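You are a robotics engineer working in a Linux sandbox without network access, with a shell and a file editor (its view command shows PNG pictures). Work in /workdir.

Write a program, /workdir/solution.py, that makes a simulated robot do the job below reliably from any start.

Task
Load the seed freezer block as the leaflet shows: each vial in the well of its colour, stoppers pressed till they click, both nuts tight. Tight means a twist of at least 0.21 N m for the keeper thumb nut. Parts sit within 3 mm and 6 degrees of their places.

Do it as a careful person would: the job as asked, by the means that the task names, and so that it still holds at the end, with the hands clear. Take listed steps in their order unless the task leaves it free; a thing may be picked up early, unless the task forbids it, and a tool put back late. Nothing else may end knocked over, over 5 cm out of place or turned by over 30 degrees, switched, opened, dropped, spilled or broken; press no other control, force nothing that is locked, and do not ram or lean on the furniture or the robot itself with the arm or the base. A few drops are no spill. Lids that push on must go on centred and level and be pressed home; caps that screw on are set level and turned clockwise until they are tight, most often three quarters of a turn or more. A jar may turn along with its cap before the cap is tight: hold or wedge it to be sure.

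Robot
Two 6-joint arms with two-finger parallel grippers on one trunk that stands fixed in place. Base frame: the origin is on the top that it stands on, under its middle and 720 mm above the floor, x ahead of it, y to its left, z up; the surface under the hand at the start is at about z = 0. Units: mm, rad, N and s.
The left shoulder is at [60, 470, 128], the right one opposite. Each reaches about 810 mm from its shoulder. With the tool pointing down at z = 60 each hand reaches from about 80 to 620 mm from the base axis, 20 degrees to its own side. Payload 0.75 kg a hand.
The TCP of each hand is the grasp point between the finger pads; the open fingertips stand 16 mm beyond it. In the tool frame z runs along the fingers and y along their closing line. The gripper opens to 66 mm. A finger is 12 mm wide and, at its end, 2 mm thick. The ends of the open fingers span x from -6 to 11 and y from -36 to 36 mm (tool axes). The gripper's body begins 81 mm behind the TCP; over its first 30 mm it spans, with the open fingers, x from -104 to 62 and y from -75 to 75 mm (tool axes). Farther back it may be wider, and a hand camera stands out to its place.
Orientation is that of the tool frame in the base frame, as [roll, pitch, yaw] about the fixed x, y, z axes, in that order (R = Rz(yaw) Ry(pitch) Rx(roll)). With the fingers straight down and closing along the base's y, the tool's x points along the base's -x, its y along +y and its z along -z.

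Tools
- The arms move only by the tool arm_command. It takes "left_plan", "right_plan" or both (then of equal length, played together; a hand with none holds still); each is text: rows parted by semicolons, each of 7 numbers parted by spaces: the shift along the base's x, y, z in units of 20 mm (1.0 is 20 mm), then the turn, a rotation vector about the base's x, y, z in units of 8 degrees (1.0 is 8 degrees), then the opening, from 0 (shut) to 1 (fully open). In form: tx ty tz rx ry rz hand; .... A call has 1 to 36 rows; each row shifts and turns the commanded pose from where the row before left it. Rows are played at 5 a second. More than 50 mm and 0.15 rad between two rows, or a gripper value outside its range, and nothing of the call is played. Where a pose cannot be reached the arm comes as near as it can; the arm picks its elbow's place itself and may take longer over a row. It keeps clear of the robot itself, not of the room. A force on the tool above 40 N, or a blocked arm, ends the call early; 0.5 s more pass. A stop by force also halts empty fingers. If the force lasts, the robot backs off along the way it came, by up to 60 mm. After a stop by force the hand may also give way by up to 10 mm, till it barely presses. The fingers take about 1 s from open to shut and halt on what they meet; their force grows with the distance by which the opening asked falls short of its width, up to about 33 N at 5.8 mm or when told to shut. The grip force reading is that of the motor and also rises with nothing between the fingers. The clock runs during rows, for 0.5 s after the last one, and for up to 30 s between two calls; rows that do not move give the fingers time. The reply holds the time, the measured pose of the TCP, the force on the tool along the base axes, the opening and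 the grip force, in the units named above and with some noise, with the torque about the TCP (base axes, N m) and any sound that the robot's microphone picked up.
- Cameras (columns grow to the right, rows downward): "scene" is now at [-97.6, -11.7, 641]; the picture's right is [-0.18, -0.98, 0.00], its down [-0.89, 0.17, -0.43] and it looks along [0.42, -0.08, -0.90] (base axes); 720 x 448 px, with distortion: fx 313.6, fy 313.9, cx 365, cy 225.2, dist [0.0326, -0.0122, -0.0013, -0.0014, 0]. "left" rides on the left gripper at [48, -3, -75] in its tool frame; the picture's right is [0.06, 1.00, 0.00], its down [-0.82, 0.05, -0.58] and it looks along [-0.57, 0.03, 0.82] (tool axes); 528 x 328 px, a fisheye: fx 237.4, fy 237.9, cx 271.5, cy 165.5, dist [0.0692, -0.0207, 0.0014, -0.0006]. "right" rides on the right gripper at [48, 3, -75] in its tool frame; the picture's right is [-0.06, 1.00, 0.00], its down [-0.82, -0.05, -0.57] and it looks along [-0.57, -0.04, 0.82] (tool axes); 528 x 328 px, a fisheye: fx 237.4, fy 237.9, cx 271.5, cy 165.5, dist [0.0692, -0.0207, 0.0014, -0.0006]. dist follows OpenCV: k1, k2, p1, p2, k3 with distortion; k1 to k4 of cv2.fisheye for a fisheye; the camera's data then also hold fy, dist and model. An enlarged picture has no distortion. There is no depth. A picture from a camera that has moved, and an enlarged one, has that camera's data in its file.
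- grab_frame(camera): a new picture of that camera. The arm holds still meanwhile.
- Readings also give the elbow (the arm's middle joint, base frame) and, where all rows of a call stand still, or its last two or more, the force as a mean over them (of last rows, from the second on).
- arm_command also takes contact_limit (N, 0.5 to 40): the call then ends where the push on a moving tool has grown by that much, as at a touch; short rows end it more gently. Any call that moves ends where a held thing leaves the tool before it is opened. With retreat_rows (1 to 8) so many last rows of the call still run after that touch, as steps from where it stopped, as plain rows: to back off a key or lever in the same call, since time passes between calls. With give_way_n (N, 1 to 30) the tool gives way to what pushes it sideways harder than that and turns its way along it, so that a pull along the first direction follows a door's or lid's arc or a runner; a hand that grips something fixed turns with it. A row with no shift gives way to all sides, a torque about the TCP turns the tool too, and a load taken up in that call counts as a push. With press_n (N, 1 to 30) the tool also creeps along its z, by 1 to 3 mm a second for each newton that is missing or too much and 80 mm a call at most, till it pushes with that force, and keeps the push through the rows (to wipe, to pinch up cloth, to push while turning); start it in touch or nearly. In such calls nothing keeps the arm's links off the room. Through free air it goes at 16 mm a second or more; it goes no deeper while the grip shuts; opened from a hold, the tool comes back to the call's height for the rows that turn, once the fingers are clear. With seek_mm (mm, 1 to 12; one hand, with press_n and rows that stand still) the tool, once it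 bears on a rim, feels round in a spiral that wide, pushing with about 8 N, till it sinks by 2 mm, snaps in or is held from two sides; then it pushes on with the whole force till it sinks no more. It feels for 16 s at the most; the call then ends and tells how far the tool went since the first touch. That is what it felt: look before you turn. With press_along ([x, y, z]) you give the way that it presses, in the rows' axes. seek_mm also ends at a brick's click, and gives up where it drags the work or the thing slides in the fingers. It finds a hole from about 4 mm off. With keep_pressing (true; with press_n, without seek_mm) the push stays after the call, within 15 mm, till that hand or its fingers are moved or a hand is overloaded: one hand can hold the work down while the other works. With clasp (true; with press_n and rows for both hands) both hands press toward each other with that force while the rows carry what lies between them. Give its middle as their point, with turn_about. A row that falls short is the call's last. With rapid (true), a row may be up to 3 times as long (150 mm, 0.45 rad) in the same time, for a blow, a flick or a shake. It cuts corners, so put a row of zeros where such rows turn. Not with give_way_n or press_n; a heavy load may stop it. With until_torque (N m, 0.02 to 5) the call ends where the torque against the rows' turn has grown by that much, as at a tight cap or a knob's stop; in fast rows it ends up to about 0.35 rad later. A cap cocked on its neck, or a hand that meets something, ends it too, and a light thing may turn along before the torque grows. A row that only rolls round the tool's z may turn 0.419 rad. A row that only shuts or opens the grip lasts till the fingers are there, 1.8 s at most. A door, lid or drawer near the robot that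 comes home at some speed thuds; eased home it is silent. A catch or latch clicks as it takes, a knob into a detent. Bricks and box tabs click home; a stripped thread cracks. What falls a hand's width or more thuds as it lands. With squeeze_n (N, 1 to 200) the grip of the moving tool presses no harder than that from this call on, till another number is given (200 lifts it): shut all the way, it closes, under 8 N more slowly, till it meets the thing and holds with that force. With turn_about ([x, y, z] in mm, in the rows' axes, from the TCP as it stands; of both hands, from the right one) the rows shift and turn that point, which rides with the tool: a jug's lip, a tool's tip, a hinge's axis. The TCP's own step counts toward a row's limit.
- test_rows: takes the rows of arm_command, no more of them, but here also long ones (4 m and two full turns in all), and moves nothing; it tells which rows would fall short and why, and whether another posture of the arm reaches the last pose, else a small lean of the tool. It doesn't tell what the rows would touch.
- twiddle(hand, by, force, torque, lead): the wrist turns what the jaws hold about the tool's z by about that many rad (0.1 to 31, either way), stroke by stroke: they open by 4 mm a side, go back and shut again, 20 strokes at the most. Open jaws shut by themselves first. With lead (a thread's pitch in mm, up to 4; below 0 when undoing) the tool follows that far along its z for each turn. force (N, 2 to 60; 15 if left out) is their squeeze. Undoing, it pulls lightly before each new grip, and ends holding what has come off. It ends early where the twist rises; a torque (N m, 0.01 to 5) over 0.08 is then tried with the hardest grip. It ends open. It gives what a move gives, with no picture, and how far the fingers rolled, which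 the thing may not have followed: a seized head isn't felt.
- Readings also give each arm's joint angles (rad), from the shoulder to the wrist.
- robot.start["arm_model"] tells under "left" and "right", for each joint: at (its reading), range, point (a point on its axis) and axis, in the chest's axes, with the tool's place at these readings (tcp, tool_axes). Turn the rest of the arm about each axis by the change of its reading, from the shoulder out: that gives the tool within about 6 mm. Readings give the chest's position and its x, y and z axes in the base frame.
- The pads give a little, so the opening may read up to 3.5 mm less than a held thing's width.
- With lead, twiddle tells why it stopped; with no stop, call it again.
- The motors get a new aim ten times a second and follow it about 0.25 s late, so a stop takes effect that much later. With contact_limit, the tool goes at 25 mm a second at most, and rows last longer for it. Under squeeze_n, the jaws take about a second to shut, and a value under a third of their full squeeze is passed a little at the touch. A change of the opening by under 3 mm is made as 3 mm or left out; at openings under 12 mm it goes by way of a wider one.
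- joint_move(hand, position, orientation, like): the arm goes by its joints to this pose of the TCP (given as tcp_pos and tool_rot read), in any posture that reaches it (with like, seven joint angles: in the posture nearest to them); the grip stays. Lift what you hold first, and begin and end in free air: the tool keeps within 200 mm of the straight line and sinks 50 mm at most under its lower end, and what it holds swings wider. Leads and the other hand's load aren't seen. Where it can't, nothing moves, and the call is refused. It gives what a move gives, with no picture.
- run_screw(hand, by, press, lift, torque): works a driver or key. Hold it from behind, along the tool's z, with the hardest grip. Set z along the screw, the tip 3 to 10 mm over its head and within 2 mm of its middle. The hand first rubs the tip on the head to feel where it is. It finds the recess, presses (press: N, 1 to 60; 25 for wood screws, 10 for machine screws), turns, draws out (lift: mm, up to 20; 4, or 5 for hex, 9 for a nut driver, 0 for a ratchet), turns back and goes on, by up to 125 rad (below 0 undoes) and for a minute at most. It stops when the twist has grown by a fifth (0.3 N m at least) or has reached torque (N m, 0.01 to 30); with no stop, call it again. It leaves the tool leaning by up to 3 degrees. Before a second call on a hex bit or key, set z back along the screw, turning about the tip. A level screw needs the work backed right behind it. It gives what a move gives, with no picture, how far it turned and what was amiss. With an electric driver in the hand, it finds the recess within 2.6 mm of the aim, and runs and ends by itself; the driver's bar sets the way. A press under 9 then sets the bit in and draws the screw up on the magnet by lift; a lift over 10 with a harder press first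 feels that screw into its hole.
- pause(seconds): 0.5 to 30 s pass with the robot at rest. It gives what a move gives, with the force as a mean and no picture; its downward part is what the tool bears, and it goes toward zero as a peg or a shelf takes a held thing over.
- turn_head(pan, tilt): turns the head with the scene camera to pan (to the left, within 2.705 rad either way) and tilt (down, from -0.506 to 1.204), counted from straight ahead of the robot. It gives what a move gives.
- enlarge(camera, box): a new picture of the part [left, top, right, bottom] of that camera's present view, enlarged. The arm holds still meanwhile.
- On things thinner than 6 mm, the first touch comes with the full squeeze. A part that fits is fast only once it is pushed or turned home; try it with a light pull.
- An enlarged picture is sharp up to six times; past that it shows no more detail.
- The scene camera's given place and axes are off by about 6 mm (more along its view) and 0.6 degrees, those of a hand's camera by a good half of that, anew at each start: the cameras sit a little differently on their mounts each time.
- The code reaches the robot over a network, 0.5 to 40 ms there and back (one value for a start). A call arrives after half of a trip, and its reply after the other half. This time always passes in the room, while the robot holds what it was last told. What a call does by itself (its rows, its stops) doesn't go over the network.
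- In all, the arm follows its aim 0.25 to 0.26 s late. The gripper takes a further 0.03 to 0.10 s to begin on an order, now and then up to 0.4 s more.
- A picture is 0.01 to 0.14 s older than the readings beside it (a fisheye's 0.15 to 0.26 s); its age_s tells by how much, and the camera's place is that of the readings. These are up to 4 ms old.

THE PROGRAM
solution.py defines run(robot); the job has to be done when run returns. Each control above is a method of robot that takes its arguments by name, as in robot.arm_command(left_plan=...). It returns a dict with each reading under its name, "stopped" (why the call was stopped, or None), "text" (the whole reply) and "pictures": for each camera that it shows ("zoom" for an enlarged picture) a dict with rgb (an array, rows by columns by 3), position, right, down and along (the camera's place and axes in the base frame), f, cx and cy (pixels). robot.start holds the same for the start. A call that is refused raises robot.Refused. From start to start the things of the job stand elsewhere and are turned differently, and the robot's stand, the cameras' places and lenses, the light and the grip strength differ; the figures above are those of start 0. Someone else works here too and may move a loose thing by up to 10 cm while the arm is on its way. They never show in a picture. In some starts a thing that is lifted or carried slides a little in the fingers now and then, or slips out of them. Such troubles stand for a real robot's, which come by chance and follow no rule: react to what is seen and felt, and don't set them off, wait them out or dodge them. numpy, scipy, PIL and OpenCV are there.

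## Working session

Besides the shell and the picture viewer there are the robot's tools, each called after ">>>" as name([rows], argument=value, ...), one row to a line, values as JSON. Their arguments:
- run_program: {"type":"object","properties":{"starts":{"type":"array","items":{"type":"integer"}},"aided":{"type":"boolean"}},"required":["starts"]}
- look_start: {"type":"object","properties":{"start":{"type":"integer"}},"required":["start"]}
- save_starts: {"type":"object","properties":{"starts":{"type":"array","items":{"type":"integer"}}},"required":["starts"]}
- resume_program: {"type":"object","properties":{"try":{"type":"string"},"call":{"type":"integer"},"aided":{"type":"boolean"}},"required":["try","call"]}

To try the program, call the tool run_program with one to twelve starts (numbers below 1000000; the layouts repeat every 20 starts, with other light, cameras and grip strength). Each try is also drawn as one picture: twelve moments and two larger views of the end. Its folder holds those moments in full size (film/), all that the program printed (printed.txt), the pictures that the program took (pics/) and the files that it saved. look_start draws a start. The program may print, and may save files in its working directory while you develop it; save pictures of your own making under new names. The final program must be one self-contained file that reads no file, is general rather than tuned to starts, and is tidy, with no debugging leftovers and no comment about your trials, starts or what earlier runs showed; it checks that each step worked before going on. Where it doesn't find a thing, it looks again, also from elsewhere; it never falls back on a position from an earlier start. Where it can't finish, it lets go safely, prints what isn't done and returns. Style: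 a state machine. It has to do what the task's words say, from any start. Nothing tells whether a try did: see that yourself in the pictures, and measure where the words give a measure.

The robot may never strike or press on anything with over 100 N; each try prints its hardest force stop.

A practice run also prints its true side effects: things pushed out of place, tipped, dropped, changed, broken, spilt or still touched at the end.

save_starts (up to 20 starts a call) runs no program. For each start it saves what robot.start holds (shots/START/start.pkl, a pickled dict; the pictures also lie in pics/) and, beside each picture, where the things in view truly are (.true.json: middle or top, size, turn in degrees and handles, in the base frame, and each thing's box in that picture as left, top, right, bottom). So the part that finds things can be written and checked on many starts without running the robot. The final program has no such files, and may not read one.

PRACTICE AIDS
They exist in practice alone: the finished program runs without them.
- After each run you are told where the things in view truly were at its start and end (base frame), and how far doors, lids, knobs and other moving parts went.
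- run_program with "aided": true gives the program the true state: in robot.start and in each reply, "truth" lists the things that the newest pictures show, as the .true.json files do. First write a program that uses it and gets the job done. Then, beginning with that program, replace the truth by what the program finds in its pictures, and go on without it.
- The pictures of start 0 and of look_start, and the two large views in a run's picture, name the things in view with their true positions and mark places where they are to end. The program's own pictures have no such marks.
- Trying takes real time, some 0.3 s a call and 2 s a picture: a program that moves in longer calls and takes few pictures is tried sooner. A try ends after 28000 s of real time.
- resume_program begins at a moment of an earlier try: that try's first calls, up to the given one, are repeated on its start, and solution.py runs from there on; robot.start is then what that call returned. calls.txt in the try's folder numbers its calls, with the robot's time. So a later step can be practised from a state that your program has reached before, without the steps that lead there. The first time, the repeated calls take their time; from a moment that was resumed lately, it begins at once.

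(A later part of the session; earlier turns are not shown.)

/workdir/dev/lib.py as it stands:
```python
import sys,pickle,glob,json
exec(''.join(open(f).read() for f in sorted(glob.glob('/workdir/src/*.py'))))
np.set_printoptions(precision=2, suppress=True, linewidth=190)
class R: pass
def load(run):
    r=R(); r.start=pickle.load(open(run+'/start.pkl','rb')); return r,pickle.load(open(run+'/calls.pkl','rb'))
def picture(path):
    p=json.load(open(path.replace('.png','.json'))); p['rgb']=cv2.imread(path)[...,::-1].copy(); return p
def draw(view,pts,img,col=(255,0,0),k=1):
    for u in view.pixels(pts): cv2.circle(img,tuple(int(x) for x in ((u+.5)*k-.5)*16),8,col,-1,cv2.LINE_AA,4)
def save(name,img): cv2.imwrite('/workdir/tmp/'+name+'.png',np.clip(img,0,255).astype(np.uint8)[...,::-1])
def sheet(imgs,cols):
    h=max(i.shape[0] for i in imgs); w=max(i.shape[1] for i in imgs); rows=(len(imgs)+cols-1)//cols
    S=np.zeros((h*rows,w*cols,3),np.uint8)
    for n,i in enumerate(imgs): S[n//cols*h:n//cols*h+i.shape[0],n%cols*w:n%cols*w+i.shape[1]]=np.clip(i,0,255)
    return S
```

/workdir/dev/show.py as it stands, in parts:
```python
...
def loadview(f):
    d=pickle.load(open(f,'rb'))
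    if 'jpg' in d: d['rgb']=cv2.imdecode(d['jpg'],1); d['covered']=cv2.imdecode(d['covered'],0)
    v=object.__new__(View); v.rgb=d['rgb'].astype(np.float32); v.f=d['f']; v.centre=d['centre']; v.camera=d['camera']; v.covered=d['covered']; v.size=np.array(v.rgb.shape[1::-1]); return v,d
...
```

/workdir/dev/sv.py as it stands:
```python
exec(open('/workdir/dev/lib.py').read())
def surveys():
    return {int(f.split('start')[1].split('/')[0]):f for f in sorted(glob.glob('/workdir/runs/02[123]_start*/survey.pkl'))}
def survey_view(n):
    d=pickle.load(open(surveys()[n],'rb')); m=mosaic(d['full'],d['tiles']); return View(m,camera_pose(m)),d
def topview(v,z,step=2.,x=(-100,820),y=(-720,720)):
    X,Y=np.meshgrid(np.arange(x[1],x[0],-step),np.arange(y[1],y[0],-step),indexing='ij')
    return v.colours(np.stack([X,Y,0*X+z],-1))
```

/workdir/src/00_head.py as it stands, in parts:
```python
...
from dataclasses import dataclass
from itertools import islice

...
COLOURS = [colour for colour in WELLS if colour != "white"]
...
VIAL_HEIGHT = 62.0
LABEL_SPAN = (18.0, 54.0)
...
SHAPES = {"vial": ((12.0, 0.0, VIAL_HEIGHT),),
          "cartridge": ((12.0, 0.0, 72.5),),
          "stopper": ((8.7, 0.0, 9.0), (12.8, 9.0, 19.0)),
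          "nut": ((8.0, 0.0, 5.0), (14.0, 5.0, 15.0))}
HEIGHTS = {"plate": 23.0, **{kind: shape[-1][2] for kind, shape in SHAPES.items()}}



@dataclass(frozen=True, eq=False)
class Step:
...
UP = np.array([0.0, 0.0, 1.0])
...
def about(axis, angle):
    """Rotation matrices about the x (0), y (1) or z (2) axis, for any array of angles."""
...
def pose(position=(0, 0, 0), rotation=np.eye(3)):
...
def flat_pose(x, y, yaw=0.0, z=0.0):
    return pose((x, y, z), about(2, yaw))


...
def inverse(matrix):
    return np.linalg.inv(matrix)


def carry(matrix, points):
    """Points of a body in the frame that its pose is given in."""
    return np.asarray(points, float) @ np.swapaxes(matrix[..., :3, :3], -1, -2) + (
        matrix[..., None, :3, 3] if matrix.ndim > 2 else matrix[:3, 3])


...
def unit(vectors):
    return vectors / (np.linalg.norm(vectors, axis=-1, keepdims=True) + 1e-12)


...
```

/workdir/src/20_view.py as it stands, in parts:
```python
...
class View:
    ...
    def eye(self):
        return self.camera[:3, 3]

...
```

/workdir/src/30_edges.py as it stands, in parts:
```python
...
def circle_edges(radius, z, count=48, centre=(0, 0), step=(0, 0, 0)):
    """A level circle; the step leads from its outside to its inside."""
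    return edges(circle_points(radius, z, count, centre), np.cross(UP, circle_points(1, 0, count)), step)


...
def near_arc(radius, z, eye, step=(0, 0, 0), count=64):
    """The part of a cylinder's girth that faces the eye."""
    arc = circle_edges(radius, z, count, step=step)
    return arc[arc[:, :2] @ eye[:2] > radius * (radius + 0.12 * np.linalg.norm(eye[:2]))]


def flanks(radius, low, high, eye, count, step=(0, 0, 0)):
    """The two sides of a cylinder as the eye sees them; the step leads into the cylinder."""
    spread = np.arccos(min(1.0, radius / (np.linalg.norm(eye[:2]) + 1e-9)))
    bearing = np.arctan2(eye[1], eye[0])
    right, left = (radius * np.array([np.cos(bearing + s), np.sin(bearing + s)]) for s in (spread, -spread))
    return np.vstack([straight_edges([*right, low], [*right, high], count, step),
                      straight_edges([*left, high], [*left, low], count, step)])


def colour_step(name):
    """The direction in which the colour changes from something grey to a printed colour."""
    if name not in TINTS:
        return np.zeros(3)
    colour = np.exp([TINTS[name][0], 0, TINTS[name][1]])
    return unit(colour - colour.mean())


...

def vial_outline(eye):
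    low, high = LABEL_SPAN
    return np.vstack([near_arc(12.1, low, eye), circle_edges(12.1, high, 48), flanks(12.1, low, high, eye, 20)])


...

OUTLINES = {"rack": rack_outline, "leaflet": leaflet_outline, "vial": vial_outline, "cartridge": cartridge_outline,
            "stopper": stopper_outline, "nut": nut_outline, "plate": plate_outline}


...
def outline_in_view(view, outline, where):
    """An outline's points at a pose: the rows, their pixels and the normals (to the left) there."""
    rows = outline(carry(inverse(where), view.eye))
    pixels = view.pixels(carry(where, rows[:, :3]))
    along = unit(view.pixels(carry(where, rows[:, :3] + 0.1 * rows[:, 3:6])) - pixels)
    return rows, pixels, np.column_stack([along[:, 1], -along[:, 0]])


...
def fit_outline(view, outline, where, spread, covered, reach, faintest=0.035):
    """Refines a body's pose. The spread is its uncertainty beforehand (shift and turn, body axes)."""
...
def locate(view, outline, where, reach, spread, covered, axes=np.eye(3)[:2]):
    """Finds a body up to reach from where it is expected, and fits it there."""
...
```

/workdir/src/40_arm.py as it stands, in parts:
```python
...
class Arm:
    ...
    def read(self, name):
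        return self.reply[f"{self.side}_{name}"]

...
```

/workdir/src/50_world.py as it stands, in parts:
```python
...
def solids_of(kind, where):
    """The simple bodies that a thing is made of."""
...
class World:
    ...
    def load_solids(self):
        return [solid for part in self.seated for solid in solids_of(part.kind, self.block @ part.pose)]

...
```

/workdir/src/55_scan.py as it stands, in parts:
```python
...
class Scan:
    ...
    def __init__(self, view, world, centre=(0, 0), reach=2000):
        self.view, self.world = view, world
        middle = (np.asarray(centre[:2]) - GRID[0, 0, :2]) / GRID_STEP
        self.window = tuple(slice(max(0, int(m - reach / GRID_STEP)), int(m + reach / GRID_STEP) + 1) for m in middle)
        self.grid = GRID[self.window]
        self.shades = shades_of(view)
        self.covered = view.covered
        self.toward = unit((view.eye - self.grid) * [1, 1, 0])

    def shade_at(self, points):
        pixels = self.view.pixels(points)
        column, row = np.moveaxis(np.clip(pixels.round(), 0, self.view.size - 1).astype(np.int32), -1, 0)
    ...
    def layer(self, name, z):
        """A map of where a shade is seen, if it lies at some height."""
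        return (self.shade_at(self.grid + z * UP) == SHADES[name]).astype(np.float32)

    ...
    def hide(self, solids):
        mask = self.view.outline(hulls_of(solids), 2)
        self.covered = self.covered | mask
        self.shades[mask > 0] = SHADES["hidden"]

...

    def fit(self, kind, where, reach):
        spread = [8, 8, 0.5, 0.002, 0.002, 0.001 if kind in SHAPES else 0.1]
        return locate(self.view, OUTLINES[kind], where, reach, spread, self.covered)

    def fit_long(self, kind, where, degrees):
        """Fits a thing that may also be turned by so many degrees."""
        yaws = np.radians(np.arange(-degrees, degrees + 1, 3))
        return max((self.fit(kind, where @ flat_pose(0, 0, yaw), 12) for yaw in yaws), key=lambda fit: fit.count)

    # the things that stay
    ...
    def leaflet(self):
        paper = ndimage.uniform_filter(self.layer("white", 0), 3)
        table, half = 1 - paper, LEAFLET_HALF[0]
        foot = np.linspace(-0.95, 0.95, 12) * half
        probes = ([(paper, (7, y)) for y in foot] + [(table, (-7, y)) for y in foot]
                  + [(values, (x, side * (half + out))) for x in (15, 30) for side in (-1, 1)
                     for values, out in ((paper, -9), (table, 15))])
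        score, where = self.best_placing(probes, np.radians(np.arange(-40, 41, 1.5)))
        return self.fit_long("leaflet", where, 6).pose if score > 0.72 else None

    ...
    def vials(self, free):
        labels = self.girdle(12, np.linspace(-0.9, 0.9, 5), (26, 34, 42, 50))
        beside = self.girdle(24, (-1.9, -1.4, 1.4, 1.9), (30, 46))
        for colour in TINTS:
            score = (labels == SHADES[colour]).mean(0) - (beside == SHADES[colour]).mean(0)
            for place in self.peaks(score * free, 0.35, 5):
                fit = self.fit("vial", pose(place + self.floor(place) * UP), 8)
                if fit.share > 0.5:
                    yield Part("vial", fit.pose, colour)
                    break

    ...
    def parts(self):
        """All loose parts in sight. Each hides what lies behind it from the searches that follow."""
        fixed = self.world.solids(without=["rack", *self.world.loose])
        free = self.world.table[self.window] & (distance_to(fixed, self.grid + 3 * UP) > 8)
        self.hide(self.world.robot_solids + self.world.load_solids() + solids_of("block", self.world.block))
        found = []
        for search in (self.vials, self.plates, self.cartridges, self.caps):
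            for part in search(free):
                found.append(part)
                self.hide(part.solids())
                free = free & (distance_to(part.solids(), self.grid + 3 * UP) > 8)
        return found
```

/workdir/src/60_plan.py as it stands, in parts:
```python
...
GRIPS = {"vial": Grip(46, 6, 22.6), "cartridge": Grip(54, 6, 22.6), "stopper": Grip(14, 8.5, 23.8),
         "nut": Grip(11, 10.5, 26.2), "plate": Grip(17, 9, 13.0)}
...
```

```bash
cd /workdir && ls runs/026*/ | head -80; cut -c1-220 runs/026_start3/dbg.txt | sed -n 20,130p
```

```text
runs/026_start1/:
calls.pkl
calls.txt
ck_choose_49.pkl
ck_grasp_51.pkl
ck_recover_63.pkl
dbg.txt
film
film.png
pics
printed.txt
solution.py
start.pkl
v_0013_scan.pkl
v_0015_block.pkl
v_0017_block.pkl
v_0019_block.pkl
v_0021_block.pkl
v_0023_block.pkl
v_0025_block.pkl
v_0027_block.pkl
v_0029_block.pkl
v_0034_block.pkl
v_0036_block.pkl
v_0038_block.pkl
v_0040_block.pkl
v_0042_block.pkl
v_0044_block.pkl
v_0046_block.pkl
v_0048_block.pkl
v_0049_scan.pkl
v_0051_scan.pkl
v_0053_find.pkl
v_0060_find.pkl
v_0063_load.pkl

runs/026_start3/:
calls.pkl
calls.txt
ck_choose_104.pkl
ck_choose_136.pkl
ck_choose_166.pkl
ck_choose_193.pkl
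ck_choose_48.pkl
ck_choose_50.pkl
ck_choose_62.pkl
ck_choose_64.pkl
ck_choose_76.pkl
ck_choose_78.pkl
ck_choose_90.pkl
ck_choose_92.pkl
ck_grasp_106.pkl
ck_grasp_139.pkl
ck_grasp_169.pkl
ck_grasp_196.pkl
ck_insert_124.pkl
ck_insert_152.pkl
ck_insert_178.pkl
ck_recover_204.pkl
dbg.txt
film
film.png
pics
printed.txt
solution.py
start.pkl
v_0013_scan.pkl
v_0015_block.pkl
v_0017_block.pkl
v_0019_block.pkl
v_0021_block.pkl
v_0023_block.pkl
v_0025_block.pkl
v_0027_block.pkl
v_0029_block.pkl
v_0033_block.pkl
v_0035_block.pkl
v_0037_block.pkl
v_0039_block.pkl
v_0041_block.pkl
[48]   scan 0 -> 18 purple vial[532.  93.] d999 e1; orange vial[338. 411.] d999 e4; pink vial[462. 103.] d999 e1; red vial[467.   6.] d999 e0; blue vial[214. 106.] d999 e2; yellow vial[452.  54.] d999 e0; green vial[477.
[48] == choose the purple vial t=88 cpu 10 real 67
[48]   plan left 2.2 tilt -0.30 [531.86  92.6   31.01] 
[48] == approach the purple vial t=88 cpu 11 real 67
[50]   scan 18 -> 17 pink vial[461. 102.] d1 e2; red vial[466.   5.] d1 e1; yellow vial[451.  53.] d1 e2; cartridge[528.  93.] d137 e136 GONE purple vial[532.  93.] cartridge[399. 142.]
[50] == choose the purple vial t=97 cpu 11 real 71
[50] == search the purple vial t=97 cpu 11 real 71
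[62]   scan 17 -> 18 purple vial[532.  93.] d999 e1; orange vial[338. 411.] d0 e4; pink vial[462. 103.] d1 e1; red vial[467.   6.] d1 e0; blue vial[214. 106.] d0 e2; yellow vial[452.  54.] d1 e0; green vial[477. 314.] d0
[62] == choose the purple vial t=104 cpu 14 real 85
[62]   plan left 2.2 tilt -0.30 [531.85  92.58  31.01] 
[62] == approach the purple vial t=104 cpu 14 real 85
[64]   scan 18 -> 17 pink vial[465. 102.] d3 e2; red vial[466.   5.] d1 e1; yellow vial[450.  53.] d1 e2; cartridge[535.  90.] d145 e143 GONE purple vial[532.  93.] cartridge[399. 142.]
[64] == choose the purple vial t=114 cpu 14 real 90
[64] == search the purple vial t=114 cpu 14 real 90
[76]   scan 17 -> 18 purple vial[532.  93.] d999 e1; orange vial[338. 411.] d0 e4; pink vial[462. 103.] d3 e1; red vial[467.   6.] d1 e0; blue vial[214. 106.] d0 e2; yellow vial[452.  54.] d1 e0; green vial[477. 314.] d0
[76] == choose the purple vial t=121 cpu 17 real 104
[76]   plan left 2.2 tilt -0.30 [531.86  92.6   31.  ] 
[76] == approach the purple vial t=121 cpu 17 real 104
[78]   scan 18 -> 17 pink vial[465. 102.] d3 e3; red vial[466.   5.] d1 e1; yellow vial[451.  53.] d1 e2; cartridge[537.  86.] d149 e147 GONE purple vial[532.  93.] cartridge[399. 142.]
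[78] == choose the purple vial t=130 cpu 17 real 109
[78] == search the purple vial t=130 cpu 17 real 109
[90]   scan 17 -> 18 purple vial[532.  93.] d999 e1; orange vial[338. 411.] d0 e4; pink vial[462. 103.] d3 e1; red vial[467.   6.] d1 e0; blue vial[214. 106.] d0 e2; yellow vial[452.  54.] d1 e0; green vial[477. 314.] d0
[90] == choose the purple vial t=137 cpu 20 real 123
[90]   plan left 2.2 tilt -0.30 [531.86  92.59  31.  ] 
[90] == approach the purple vial t=137 cpu 21 real 123
[92]   scan 18 -> 17 pink vial[465. 102.] d3 e3; red vial[466.   5.] d1 e1; yellow vial[450.  53.] d1 e2; cartridge[532.  90.] d142 e141 GONE purple vial[532.  93.] cartridge[399. 142.]
[92] == choose the purple vial t=147 cpu 21 real 128
[92] == search the purple vial t=147 cpu 21 real 128
[104]   scan 17 -> 18 purple vial[532.  93.] d999 e1; orange vial[338. 411.] d0 e4; pink vial[462. 103.] d3 e1; red vial[467.   6.] d1 e0; blue vial[214. 106.] d0 e2; yellow vial[452.  54.] d1 e0; green vial[477. 314.] d
[104] == choose the purple vial t=154 cpu 24 real 142
[104]   plan left 2.2 tilt -0.30 [531.85  92.59  31.  ] 
[104] == approach the purple vial t=154 cpu 24 real 142
[106]   scan 18 -> 18 pink vial[461. 102.] d1 e2; red vial[466.   5.] d1 e1; yellow vial[450.  53.] d1 e2 
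[106] == grasp the purple vial t=163 cpu 24 real 147
[108]   find vial off [-0.38 -0.46  0.46  0.  ] at [531.47  92.13   0.46] 0.88 91 truth (array([533.,  92.,  31.]), -122.0, 0) 
[109]   settled [-0.77  0.57  0.39] q [-0.65  0.96  0.82 -0.1   1.07 -2.69]
[110]   find vial off [-2.73  2.17 -2.14  0.  ] at [528.74  94.29  -1.68] 0.60 62 truth (array([533.,  92.,  31.]), -122.0, 0) 
[115]   settled [ 0.59 -0.63  2.14] q [-0.65  0.95  0.84 -0.11  1.05 -2.68]
[116]   find vial off [ 2.83 -1.86 -1.9   0.  ] at [531.58  92.43  -3.58] 0.90 89 truth (array([533.,  92.,  31.]), -122.0, 0) 
[118]   settled [ 0.15 -0.63  0.86] q [-0.65  0.97  0.81 -0.11  1.07 -2.68]
[119]   find vial off [-0.16  0.18  0.06  0.  ] at [531.42  92.61  -3.52] 0.92 95 truth (array([533.,  92.,  31.]), -122.0, 0) 
[122]   load vial chg [ 0.3  -0.06  5.01 -0.01  0.11 -0.  ] grip pt [ 2.94 -0.19  1.28] lean 0.5 z 128.9 0.94 61 w 22.4
[122] == carry the purple vial t=178 cpu 24 real 159
[124]   load vial chg [-0.07 -0.01 -1.12 -0.17  0.13 -0.  ] grip pt [ 2.52 -0.29  2.33] lean 0.5 z 125.1 0.91 60 w 22.4
[124] == insert the purple vial t=181 cpu 24 real 162
[126]   block left 4 [ 0.35  0.6   0.04  0.17 -0.24  0.06] 1.00 255
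[127]   load vial chg [ 0.07 -0.01  1.04  0.1  -0.14  0.  ] grip pt [ 2.88 -0.21  1.35] lean 0.6 z 49.4 0.92 61 w 22.4
[130]   settled [-0.44  0.2  -1.29] q [-0.9   0.66  1.25 -0.11  0.94 -2.68]
[131]   push -0.5 4 miss [-0.19  0.39 -2.52] load [375.14  46.13  20.29] F [0.7, -3.5, 5.5] tq -0.02 q6 -2.68 
[132]   load vial chg [-0.29  0.24 -5.41 -0.22  0.21  0.  ] grip pt [ 0.89 -0.3   6.4 ] lean 0.2 z 14.9 0.79 56 w 22.4
[133]   push -1.5 3 miss [ 0.13  0.56 -3.08] load [375.3   46.43   5.72] F [4.1, -2.5, 10.2] tq 0.05 q6 -2.68 
[133] == release the purple vial t=189 cpu 25 real 171
[135] == check the purple vial t=193 cpu 25 real 173
[136]   find vial off [-0.71  0.09  1.46  0.  ] at [375.43  46.26  11.46] 0.97 102 truth (array([376.,  47.,  41.]), -135.0, 0) 
[136] == choose the orange vial t=193 cpu 25 real 174
[136]   plan left 0.8 tilt 0.15 [337.73 411.22  31.01] 
[136] == approach the orange vial t=193 cpu 25 real 174
[139]   scan 17 -> 17 orange vial[340. 411.] d2 e2 
[139] == grasp the orange vial t=199 cpu 25 real 178
[141]   find vial off [ 0.57 -0.15  2.18  0.  ] at [340.19 411.14   2.21] 0.95 107 truth (array([342., 412.,  31.]), -45.0, 0) 
[145]   settled [ 0.85  0.44 -0.32] q [-0.28  0.21  1.99  0.13  1.04 -2.55]
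[146]   find vial off [ 0.26  0.35 -0.28  0.  ] at [340.45 411.48   1.93] 0.97 111 truth (array([342., 412.,  31.]), -45.0, 0) 
[149]   load vial chg [ 0.6   0.29  0.28 -0.26  0.3  -0.  ] grip pt [ 2.06 -0.25  6.04] lean 0.6 z 125.0 1.00 65 w 22.4
[149] == carry the orange vial t=209 cpu 25 real 186
[152]   load vial chg [-0.05  0.05 -0.    0.11  0.11 -0.  ] grip pt [ 2.11 -0.26  6.04] lean 0.5 z 128.5 1.00 64 w 22.4
[152] == insert the orange vial t=218 cpu 25 real 194
[154]   block left 4 [-0.48 -0.99  0.14 -0.01  0.06  0.02] 1.00 203
[155]   load vial chg [-0.01  0.04 -0.07  0.   -0.02  0.  ] grip pt [ 2.08 -0.25  6.11] lean 1.0 z 33.8 0.98 64 w 22.4
[158]   settled [-0.18  0.32  1.  ] q [-0.99  0.9   0.78  0.01  1.3   0.07]
[159]   push -0.5 5 miss [-0.04  0.85  7.16] load [374.74   0.66  30.32] F [6.4, -8.5, 12.3] tq 0.03 q6 0.07 
[160]   push -2.5 4 miss [ 0.63 -1.11  7.48] load [376.    -1.8   28.63] F [3.9, -5.0, 12.7] tq -0.00 q6 0.07 
[161]   load vial chg [-0.81  0.89 -4.    1.13  1.05 -0.01] grip pt [ 2.69 -0.24 10.08] lean 2.6 z 24.6 0.65 45 w 22.4
[162]   push -1.5 6 miss [ 0.7  -0.71  3.05] load [375.68  -1.19  12.2 ] F [-10.0, 14.0, -1.5] tq -0.00 q6 0.07 
[163]   push -3.5 2 miss [ 0.18  0.37 -2.21] load [374.76   0.57   6.96] F [-7.8, 12.7, -0.3] tq -0.03 q6 0.06 
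[163] == release the orange vial t=230 cpu 25 real 206
[165] == check the orange vial t=233 cpu 25 real 208
[166]   find vial off [-0.24 -0.15  1.48 -0.  ] at [374.49   0.26  11.48] 0.97 110 truth (array([376.,   1.,  41.]), 130.0, 0) 
[166] == choose the pink vial t=233 cpu 25 real 208
[166]   plan left 2.0 tilt 0.42 [461.18 102.43  30.98] 
[166] == approach the pink vial t=233 cpu 25 real 209
[169]   scan 16 -> 16 pink vial[462. 102.] d1 e2; red vial[466.   4.] d1 e2; yellow vial[450.  52.] d1 e2; cartridge[399. 141.] d1 e2 
[169] == grasp the pink vial t=237 cpu 26 real 212
[171]   find vial off [-0.01  0.78  1.59 -0.  ] at [461.52 102.45   1.7 ] 0.92 105 truth (array([463., 103.,  31.]), -162.0, 0) 
[172]   settled [ 0.47 -0.21  0.66] q [-0.68  0.71  1.29 -0.25  0.77  0.66]
[173]   find vial off [ 0.32 -0.34 -0.44  0.  ] at [461.84 102.11   1.25] 0.93 106 truth (array([463., 103.,  31.]), -162.0, 0) 
[176]   load vial chg [-0.09 -0.15  0.2   0.29 -0.42  0.  ] grip pt [ 2.62 -0.28  6.52] lean 0.6 z 117.9 0.99 69 w 22.4
[176] == carry the pink vial t=245 cpu 26 real 219
[178]   load vial chg [ 0.    0.03 -0.01  0.02  0.01 -0.  ] grip pt [ 2.62 -0.26  6.53] lean 0.3 z 129.7 1.00 70 w 22.4
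[178] == insert the pink vial t=248 cpu 26 real 221
[180]   block left 4 [-0.09 -0.21  0.16  0.14  0.08 -0.04] 1.00 210
[181]   load vial chg [ 0.02 -0.14 -0.1  -0.04  0.05  0.  ] grip pt [ 2.56 -0.25  6.66] lean 0.2 z 46.9 0.96 67 w 22.4
[186]   settled [ 0.63 -1.35  0.17] q [-0.97  0.88  0.88 -0.2   0.99  0.54]
[187]   push -0.5 5 miss [ 0.25 -1.15  6.43] load [375.18 -47.52  29.62] F [5.7, -6.0, 14.4] tq 0.02 q6 0.55 
[188]   push -2.5 4 miss [-0.59 -0.08 -3.29] load [374.28 -45.97  17.89] F [3.1, -6.4, 5.4] tq -0.00 q6 0.55 
[189]   load vial chg [-0.22  0.61  0.04  0.88  0.32 -0.  ] grip pt [ 2.46 -0.25  6.67] lean 1.1 z 17.9 0.89 63 w 22.4
[190]   push -1.5 3 miss [ 0.43 -1.05  1.76] load [374.99 -46.91  10.94] F [8.3, -10.9, 12.8] tq 0.05 q6 0.56 
[190] == release the pink vial t=260 cpu 26 real 234
[192] == check the pink vial t=264 cpu 26 real 236
[193]   find vial off [ 0.51 -0.27  1.25  0.  ] at [374.46 -46.42  11.25] 0.97 111 truth (array([376., -46.,  41.]), -176.0, 0) 
[193] == choose the cartridge t=264 cpu 26 real 237
[193]   plan left 3.3 tilt 0.52 [398.8  141.35  36.8 ] 
[193] == approach the cartridge t=264 cpu 26 real 237
[196]   scan 15 -> 15 yellow vial[452.  53.] d1 e1; cartridge[399. 141.] d1 e2 
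[196] == grasp the cartridge t=268 cpu 26 real 240
[198]   find cartridge off [-0.37 -0.87  0.25  0.  ] at [399.05 140.5    0.4 ] 1.00 130 truth (array([401., 142.,  36.]), -140.0, 0) 
[200]   settled [-0.09  0.19 -0.72] q [-0.78  0.43  1.76  0.01  0.41  0.03]
[201]   find cartridge off [ 0.98  0.68  0.29 -0.  ] at [400.03 141.19   0.69] 0.95 124 truth (array([401., 142.,  36.]), -140.0, 0) 
[204]   load cartridge chg [-0.62  1.03  2.53 -0.07 -0.41  0.  ] grip pt [1.59 3.09 2.15] lean 0.4 z 124.7 0.22 22 w 22.7
[204] TROUBLE the cartridge isn't seen in the hand
[204] == recover the cartridge t=277 cpu 27 real 248
[204] == give_up the cartridge t=277 cpu 27 real 248
```

```bash
cd /workdir && cat dev/t5.py dev/t8.py dev/t10.py
```

```text
exec(open('/workdir/dev/sv.py').read())
import time
def alltruth(n,d):
    T={}
    for L in [d['truths'][0],d['start']['truth']]+[json.load(open(f)) for f in glob.glob('/workdir/shots/%d/pics/*.true.json'%(n%20))]:
        for t in (L if isinstance(L,list) else L['things']):
            if 'centre' in t: T[(t['name'],tuple(t['centre']))]=t
    return list(T.values())
def world_of(n):
    v,d=survey_view(n); r=R(); r.start=d['start']; arms=[Arm(r,s) for s in('left','right')]; w=World(arms)
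    s=Scan(v,w); B=s.block(); f=locate(v,block_outline,B,8,[10,10,10,.03,.03,.05],v.covered)
    T=alltruth(n,d); t=[t for t in T if 'block' in t['name']][0]; B=flat_pose(*t['centre'][:2],np.radians(t['yaw']))
    v.camera=B@inverse(f.pose)@v.camera; w.places['block']=B
    s=Scan(v,w); w.table=s.table(); w.places['rack']=s.rack(); w.places['leaflet']=s.leaflet(); w.places={k:p for k,p in w.places.items() if p is not None}
    w.update(s); return v,arms,w,T,f,s
if __name__=='__main__':
  ims=[]
  for n in [int(a) for a in sys.argv[1:]] or sorted(surveys()):
    t0=time.time(); v,arms,w,T,f,s=world_of(n)
    cnt={k:sum(p.kind==k for p in w.loose) for k in HEIGHTS}; miss=[]; errs=[]
    for t in T:
        k=[k for k in HEIGHTS if k in t['name']]
        if not k: continue
        e=min([np.linalg.norm(p.pose[:2,3]-t['centre'][:2]) for p in w.loose if p.kind==k[0]]+[99])
        if e>8: miss.append((k[0],t['centre'][:2]))
        else: errs.append(e)
    print(n,'%.1fs'%(time.time()-t0),'blk %.2f'%f.share,[(w.places[k][:2,3].round(),round(np.degrees(yaw_of(w.places[k])),1)) for k in list(w.places)[1:]],list(cnt.values()),'err %.1f'%max(errs),'miss',miss)
    im=np.clip(v.rgb*1.2,0,255).astype(np.uint8)
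    for so in w.solids():
        cv2.polylines(im,[cv2.convexHull(v.pixels(so.hull()).astype(np.int32))],True,(255,0,255),2)
    for p in w.loose: cv2.putText(im,(p.colour or p.kind)[:3],tuple(int(x) for x in v.pixels(p.middle)+[20,0]),0,1,(255,255,0),2)
    ims.append(cv2.resize(im[100:1150,250:1850],None,fx=.5,fy=.5,interpolation=cv2.INTER_AREA))
    pickle.dump((w.table,w.places,[(p.kind,p.pose,p.colour) for p in w.loose]),open('/workdir/tmp/world_%d.pkl'%n,'wb'))
  save('a',sheet(ims[:6],2))
exec(open('/workdir/dev/sv.py').read())
import time
def load_world(n):
    d=pickle.load(open('/workdir/shots/%d/start.pkl'%(n%20),'rb')); r=R(); r.start=d; arms=[Arm(r,s) for s in('left','right')]; w=World(arms)
    w.table,w.places,L=pickle.load(open('/workdir/tmp/world_%d.pkl'%n,'rb')); w.loose=[Part(k,flat_pose(*P[:2,3],yaw_of(P),P[2,3]),c) for k,P,c in L]; return arms,w
def tilt_of(g): return np.arctan2(g[0,2],-g[2,2])
def info(a,tools,costs,width,solids):
    T=tools[costs.argmin()]; q=a.kin.joints(T); return T,'c%.1f e%.2f cl%.0f'%(costs.min(),q[2],clearance(a,T[None],width,solids)[0])
if __name__=='__main__':
  for n in [int(a) for a in sys.argv[1:]] or sorted(surveys()):
    arms,w=load_world(n); t0=time.time(); out=[]; steps=list(STEPS)
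    print('==',n,'calib',[len(calibration_poses(a,w,8)) for a in arms])
    while steps:
        st=steps[0]; seat=w.block@st.seat; part=w.nearest(st.name,seat[:3,3])[0]; pl=plan_step(arms,part,seat,w)
        if pl.hand is None: print('  NO PLAN',st.words,part.middle); w.loose.remove(part); steps.pop(0); continue
        a=pl.hand; tgt=seat if pl.spot is None else pl.spot; so=w.solids(without=[part]); g=GRIPS[part.kind]
        T1,i1=info(a,*ways_to_take(a,part,pl.grip,w),g.opening,so); T2,i2=info(a,*ways_to_put(a,part,tgt,pl.grip,w),g.opening,so)
        H1=raised(a,T1,CARRY_HEIGHT-part.pose[2,3]); H2=raised(a,T2,CARRY_HEIGHT-tgt[2,3]); a.tool=lambda H1=H1:H1
        rt=route(a,H2,g.width,so,carry(inverse(pl.grip),part_points(part.kind)))
        if pl.cost>7 or pl.spot is not None or rt is None: print('  %-28s %s %.1f tilt %.2f take %s put %s'%(st.words,a.side,pl.cost,tilt_of(pl.grip),i1,i2),part.middle[:2].round(),'' if pl.spot is None else 'RELAY %s'%pl.spot[:2,3],'NO ROUTE' if rt is None else '')
        if pl.spot is not None: part.pose=pl.spot; continue
        if st.kind=='nut':
            h,T=plan_stroke(arms,seat,w); G=inverse(seat)@T; tools,c=ways_in(h,'nut',seat,G,w.solids()); print('  stroke',h.side,'tilt %.2f'%np.arccos(-T[2,2]),'len %.1f'%(np.cumprod(c<6).sum()*.131))
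        w.loose.remove(part); w.seated.append(Part(st.kind,st.seat,st.colour)); steps.pop(0)
    print('  %.0fs'%(time.time()-t0))
exec(open('/workdir/dev/show.py').read().split("if __name__")[0])
R='/workdir/runs/026_start3/'
ims=[]
for b,l,c in ((154,155,'orange'),(180,181,'pink'),(126,127,'purple')):
    vb,db=loadview(R+'v_%04d_block.pkl'%b); v,d=loadview(R+'v_%04d_load.pkl'%l)
    W=db['fit']@pose((*WELLS[c],30)); ctr=v.pixels(carry(W,(0,0,8))); k=3; r=90
    M=np.array([[k,0,k*(r-ctr[0])+1],[0,k,k*(r-ctr[1])+1]]); im=cv2.warpAffine((255*(d['rgb']/255.)**.7).astype(np.uint8),M,(2*r*k,2*r*k),flags=cv2.INTER_CUBIC)
    for P,col in ((carry(W,circle_points(13,0,60)),(0,255,0)),(carry(W,circle_points(19.5,0,60)),(0,255,255)),(carry(d['fit'],circle_points(12,0,60)),(255,0,0)),(carry(d['fit'],circle_points(12,18,60)),(255,0,0)),(carry(d['fit'],circle_points(12,62,60)),(255,0,0))):
        for u in v.pixels(P)@M[:,:2].T+M[:,2]: cv2.circle(im,tuple(int(x) for x in u),1,col,-1)
    ims.append(im); print(v.size,v.f,(inverse(W)@d['fit'])[:3,3])
save('a',sheet(ims,3))
for n in (13,49):
    v,d=loadview('/workdir/runs/026_start1/v_%04d_scan.pkl'%n); print({k:(P[:2,3],np.degrees(yaw_of(P))) for k,P in d['world'][0].items()})
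```

```bash
cd /workdir && R=runs/026_start3; python3 dev/show.py 400 4 $R/v_0108_find.pkl $R/v_0110_find.pkl $R/v_0122_load.pkl $R/v_0132_load.pkl $R/v_0146_find.pkl $R/v_0161_load.pkl $R/v_0201_find.pkl $R/v_0204_load.pkl; cp tmp/a.png tmp/b.png; python3 dev/show.py 800 2 runs/026_start1/v_0013_scan.pkl runs/026_start1/v_0049_scan.pkl
```

```text
(no output)
```

View /workdir/tmp/b.png

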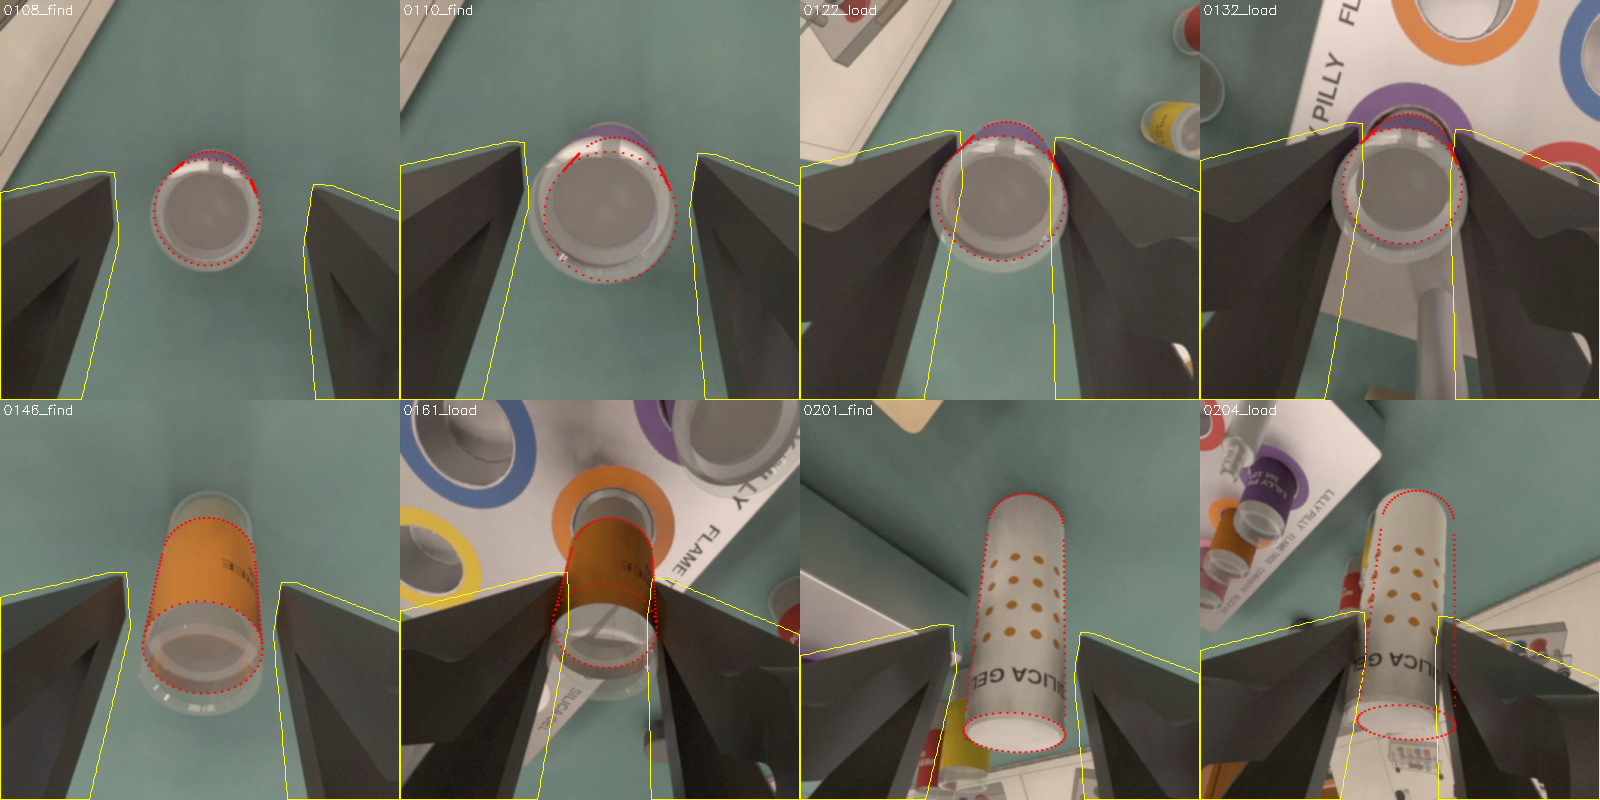

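View /workdir/tmp/a.png

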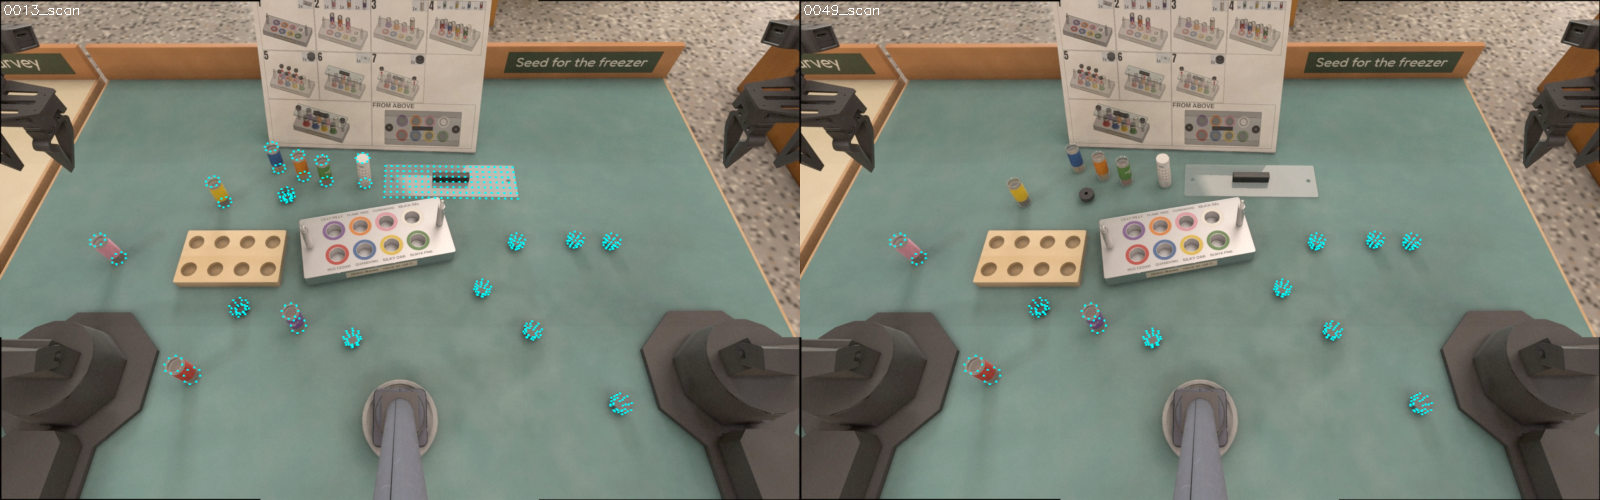

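```bash
cd /workdir && python3 - <<'E'
import re
def sub(f,a,b,n=1):
    s=open(f).read(); assert s.count(a)>=1,(f,a); open(f,'w').write(s.replace(a,b) if n==0 else s.replace(a,b,n))
sub('src/00_head.py','from itertools import islice','from functools import partial\nfrom itertools import islice')
sub('src/00_head.py','SHAPES.items()}}\n\n\n\n','SHAPES.items()}}\n\n\n')
sub('src/30_edges.py','''def vial_outline(eye):
    low, high = LABEL_SPAN
    return np.vstack([near_arc(12.1, low, eye), circle_edges(12.1, high, 48), flanks(12.1, low, high, eye, 20)])
''','''def vial_outline(colour, eye):
    (low, high), step = LABEL_SPAN, colour_step(colour)
    sides = int(2 + 24 * np.linalg.norm(unit(eye - 36 * UP)[:2]))
    return np.vstack([near_arc(12.1, low, eye, step), near_arc(12.1, high, eye, -step),
                      flanks(12.1, low, high, eye, sides, step), far_arc(12.1, high, eye, count=32),
                      far_arc(12, VIAL_HEIGHT, eye, count=48)])
''')
sub('src/30_edges.py','''def flanks(''','''def far_arc(radius, z, eye, count):
    arc = circle_edges(radius, z, count)
    return arc[arc[:, :2] @ eye[:2] < radius ** 2]


def flanks(''')
sub('src/30_edges.py','''OUTLINES = {"rack": rack_outline, "leaflet": leaflet_outline, "vial": vial_outline, "cartridge": cartridge_outline,
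            "stopper": stopper_outline, "nut": nut_outline, "plate": plate_outline}
''','''OUTLINES = {"block": block_outline, "rack": rack_outline, "leaflet": leaflet_outline, "plate": plate_outline,
            "cartridge": cartridge_outline, "stopper": stopper_outline, "nut": nut_outline,
            **{f"{colour} vial": partial(vial_outline, colour) for colour in COLOURS}}
''')
sub('src/55_scan.py','''    def fit(self, kind, where, reach):
        spread = [8, 8, 0.5, 0.002, 0.002, 0.001 if kind in SHAPES else 0.1]
        return locate(self.view, OUTLINES[kind], where, reach, spread, self.covered)

    def fit_long(self, kind, where, degrees):
        """Fits a thing that may also be turned by so many degrees."""
        yaws = np.radians(np.arange(-degrees, degrees + 1, 3))
        return max((self.fit(kind, where @ flat_pose(0, 0, yaw), 12) for yaw in yaws), key=lambda fit: fit.count)
''','''    def fit(self, name, where, reach, turning=0.001):
        return locate(self.view, OUTLINES[name], where, reach, [8, 8, 0.5, 0.002, 0.002, turning], self.covered)

    def fit_long(self, name, where, degrees):
        """Fits a thing that may also be turned by so many degrees."""
        yaws = np.radians(np.arange(-degrees, degrees + 1, 3))
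        return max((self.fit(name, where @ flat_pose(0, 0, yaw), 12, 0.1) for yaw in yaws), key=lambda fit: fit.count)
''')
sub('src/55_scan.py','self.fit("vial", pose','self.fit(f"{colour} vial", pose')
sub('src/55_scan.py','''        paper = ndimage.uniform_filter(self.layer("white", 0), 3)
''','''        paper = ndimage.uniform_filter(self.layer("white", 0) + self.layer("grey", 0), 3)
''')
sub('src/55_scan.py','''        self.covered = view.covered
        self.toward = unit((view.eye - self.grid) * [1, 1, 0])
''','''        self.covered = view.covered
        self.toward = unit((view.eye - self.grid) * [1, 1, 0])
        if "block" in world.places:
            self.hide(world.robot_solids + world.load_solids() + solids_of("block", world.block))
''')
sub('src/55_scan.py','''        self.hide(self.world.robot_solids + self.world.load_solids() + solids_of("block", self.world.block))
''','')
E
cat > dev/t11.py <<'E'
exec(open('/workdir/dev/show.py').read().split("if __name__")[0])
R='/workdir/runs/026_start3/'
ims=[]
def between_pads(where):
    up = unit(where[:3, 2] * [1, 0, 1]); across = np.array([0,1.,0])
    return pose(where[:3,3]*[1,0,1], np.column_stack([np.cross(across, up), across, up]))
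for f in sorted(glob.glob(R+'v_*_find.pkl')+glob.glob(R+'v_*_load.pkl')):
    v,d=loadview(f); n=int(f.split('_')[-2]); name='purple vial' if n<137 else 'orange vial' if n<167 else 'pink vial' if n<194 else 'cartridge'
    o=OUTLINES[name]; Z=0*v.covered; T=d['tool']
    if 'load' in f:
        W=T@between_pads(inverse(T)@d['where']); sp=[3,.8,3,.015,.05,.001]; g=GRIPS[d['kind']].height
        fits=[locate(v,o,W@pose(g*UP,about(1,a))@pose(-g*UP),6,sp,Z,T[:3,[0,2]].T) for a in (0,-.06,.06)]
        fit=max(fits,key=lambda f:f.count); fit=fit_outline(v,o,fit.pose,sp,Z,4); H=inverse(T)@fit.pose
        print(n,'load',carry(H,g*UP),'tilt %.1f'%np.degrees(np.arctan2(H[0,2],-H[2,2])),'roll %.1f'%np.degrees(H[1,2]),fit.pose[:3,3],'%.2f'%fit.share,[f.count for f in fits])
    else:
        sp=[5,5,2.5,.005,.005,.001]; fit=locate(v,o,d['where'],6,sp,Z); fit=fit_outline(v,o,fit.pose,sp,Z,4); print(n,'find',fit.pose[:3,3],'%.2f'%fit.share,fit.count)
    if n in (108,110,122,132,146,161,201,204):
        k=400/v.size[0]; img=cv2.resize(d['rgb'],None,fx=k,fy=k,interpolation=cv2.INTER_AREA); img=(255*(img/255.)**.7).astype(np.uint8)
        draw(v,carry(fit.pose,outline_in_view(v,o,fit.pose)[0][:,:3]),img,(255,0,0),k); ims.append(img)
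save('a',sheet(ims,4))
E
python3 dev/t11.py
```

```text
108 find [531.59  92.15   0.04] 0.68 66
110 find [531.5   92.38  -0.51] 0.72 70
116 find [531.41  92.32  -0.37] 0.70 64
119 find [531.34  92.69  -3.42] 0.62 61
122 load [ 2.28 -0.28  3.17] tilt 16.8 roll -0.3 [521.09 101.79 126.92] 0.70 [71, 58, 67]
124 load [ 2.22 -0.34  3.19] tilt 16.8 roll -0.2 [374.59  46.3  124.17] 0.70 [68, 61, 69]
127 load [ 2.46 -0.21  2.61] tilt 17.3 roll -0.3 [373.94  47.7   48.03] 0.70 [70, 62, 53]
132 load [ 2.54 -0.27  2.59] tilt 17.4 roll -0.3 [374.93  46.4   19.  ] 0.67 [68, 59, 37]
136 find [375.35  46.59   9.92] 0.70 68
141 find [339.53 411.71  -1.41] 0.71 85
146 find [340.47 411.47   1.93] 0.74 94
149 load [ 0.97 -0.42  8.9 ] tilt -9.2 roll -0.7 [338.04 413.1  122.33] 0.79 [98, 63, 96]
152 load [ 1.03 -0.39  8.92] tilt -9.2 roll -0.4 [370.42   7.08 125.85] 0.72 [92, 69, 72]
155 load [ 1.02 -0.36  8.9 ] tilt -9.3 roll -0.6 [373.86  -2.44  31.14] 0.66 [84, 65, 64]
161 load [ 0.53 -0.44  8.78] tilt -13.4 roll 0.1 [374.36  -0.21  26.35] 0.60 [62, 55, 77]
166 find [374.75  -0.16  11.22] 0.64 76
171 find [461.91 101.26  -1.31] 0.65 81
173 find [461.97 102.15   1.26] 0.68 91
176 load [ 2.64 -0.17  6.48] tilt -24.3 roll -0.4 [459.92 102.1  117.89] 0.65 [86, 86, 69]
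178 load [ 2.53 -0.26  6.67] tilt -24.5 roll -0.5 [374.94 -46.88 129.63] 0.62 [82, 74, 81]
181 load [ 1.12 -0.43 10.73] tilt -26.5 roll -0.9 [375.37 -46.62  43.81] 0.63 [73, 54, 83]
189 load [ 2.21 -0.16  7.03] tilt -25.1 roll -0.0 [374.07 -45.76  17.7 ] 0.41 [57, 43, 56]
193 find [374.56 -46.66  11.09] 0.73 95
198 find [399.04 140.51   0.41] 0.99 129
201 find [400.06 141.16   0.63] 0.95 125
204 load [ 0.12 -0.24  6.23] tilt -31.7 roll -1.3 [397.66 139.37 121.97] 0.71 [86, 86, 95]
```

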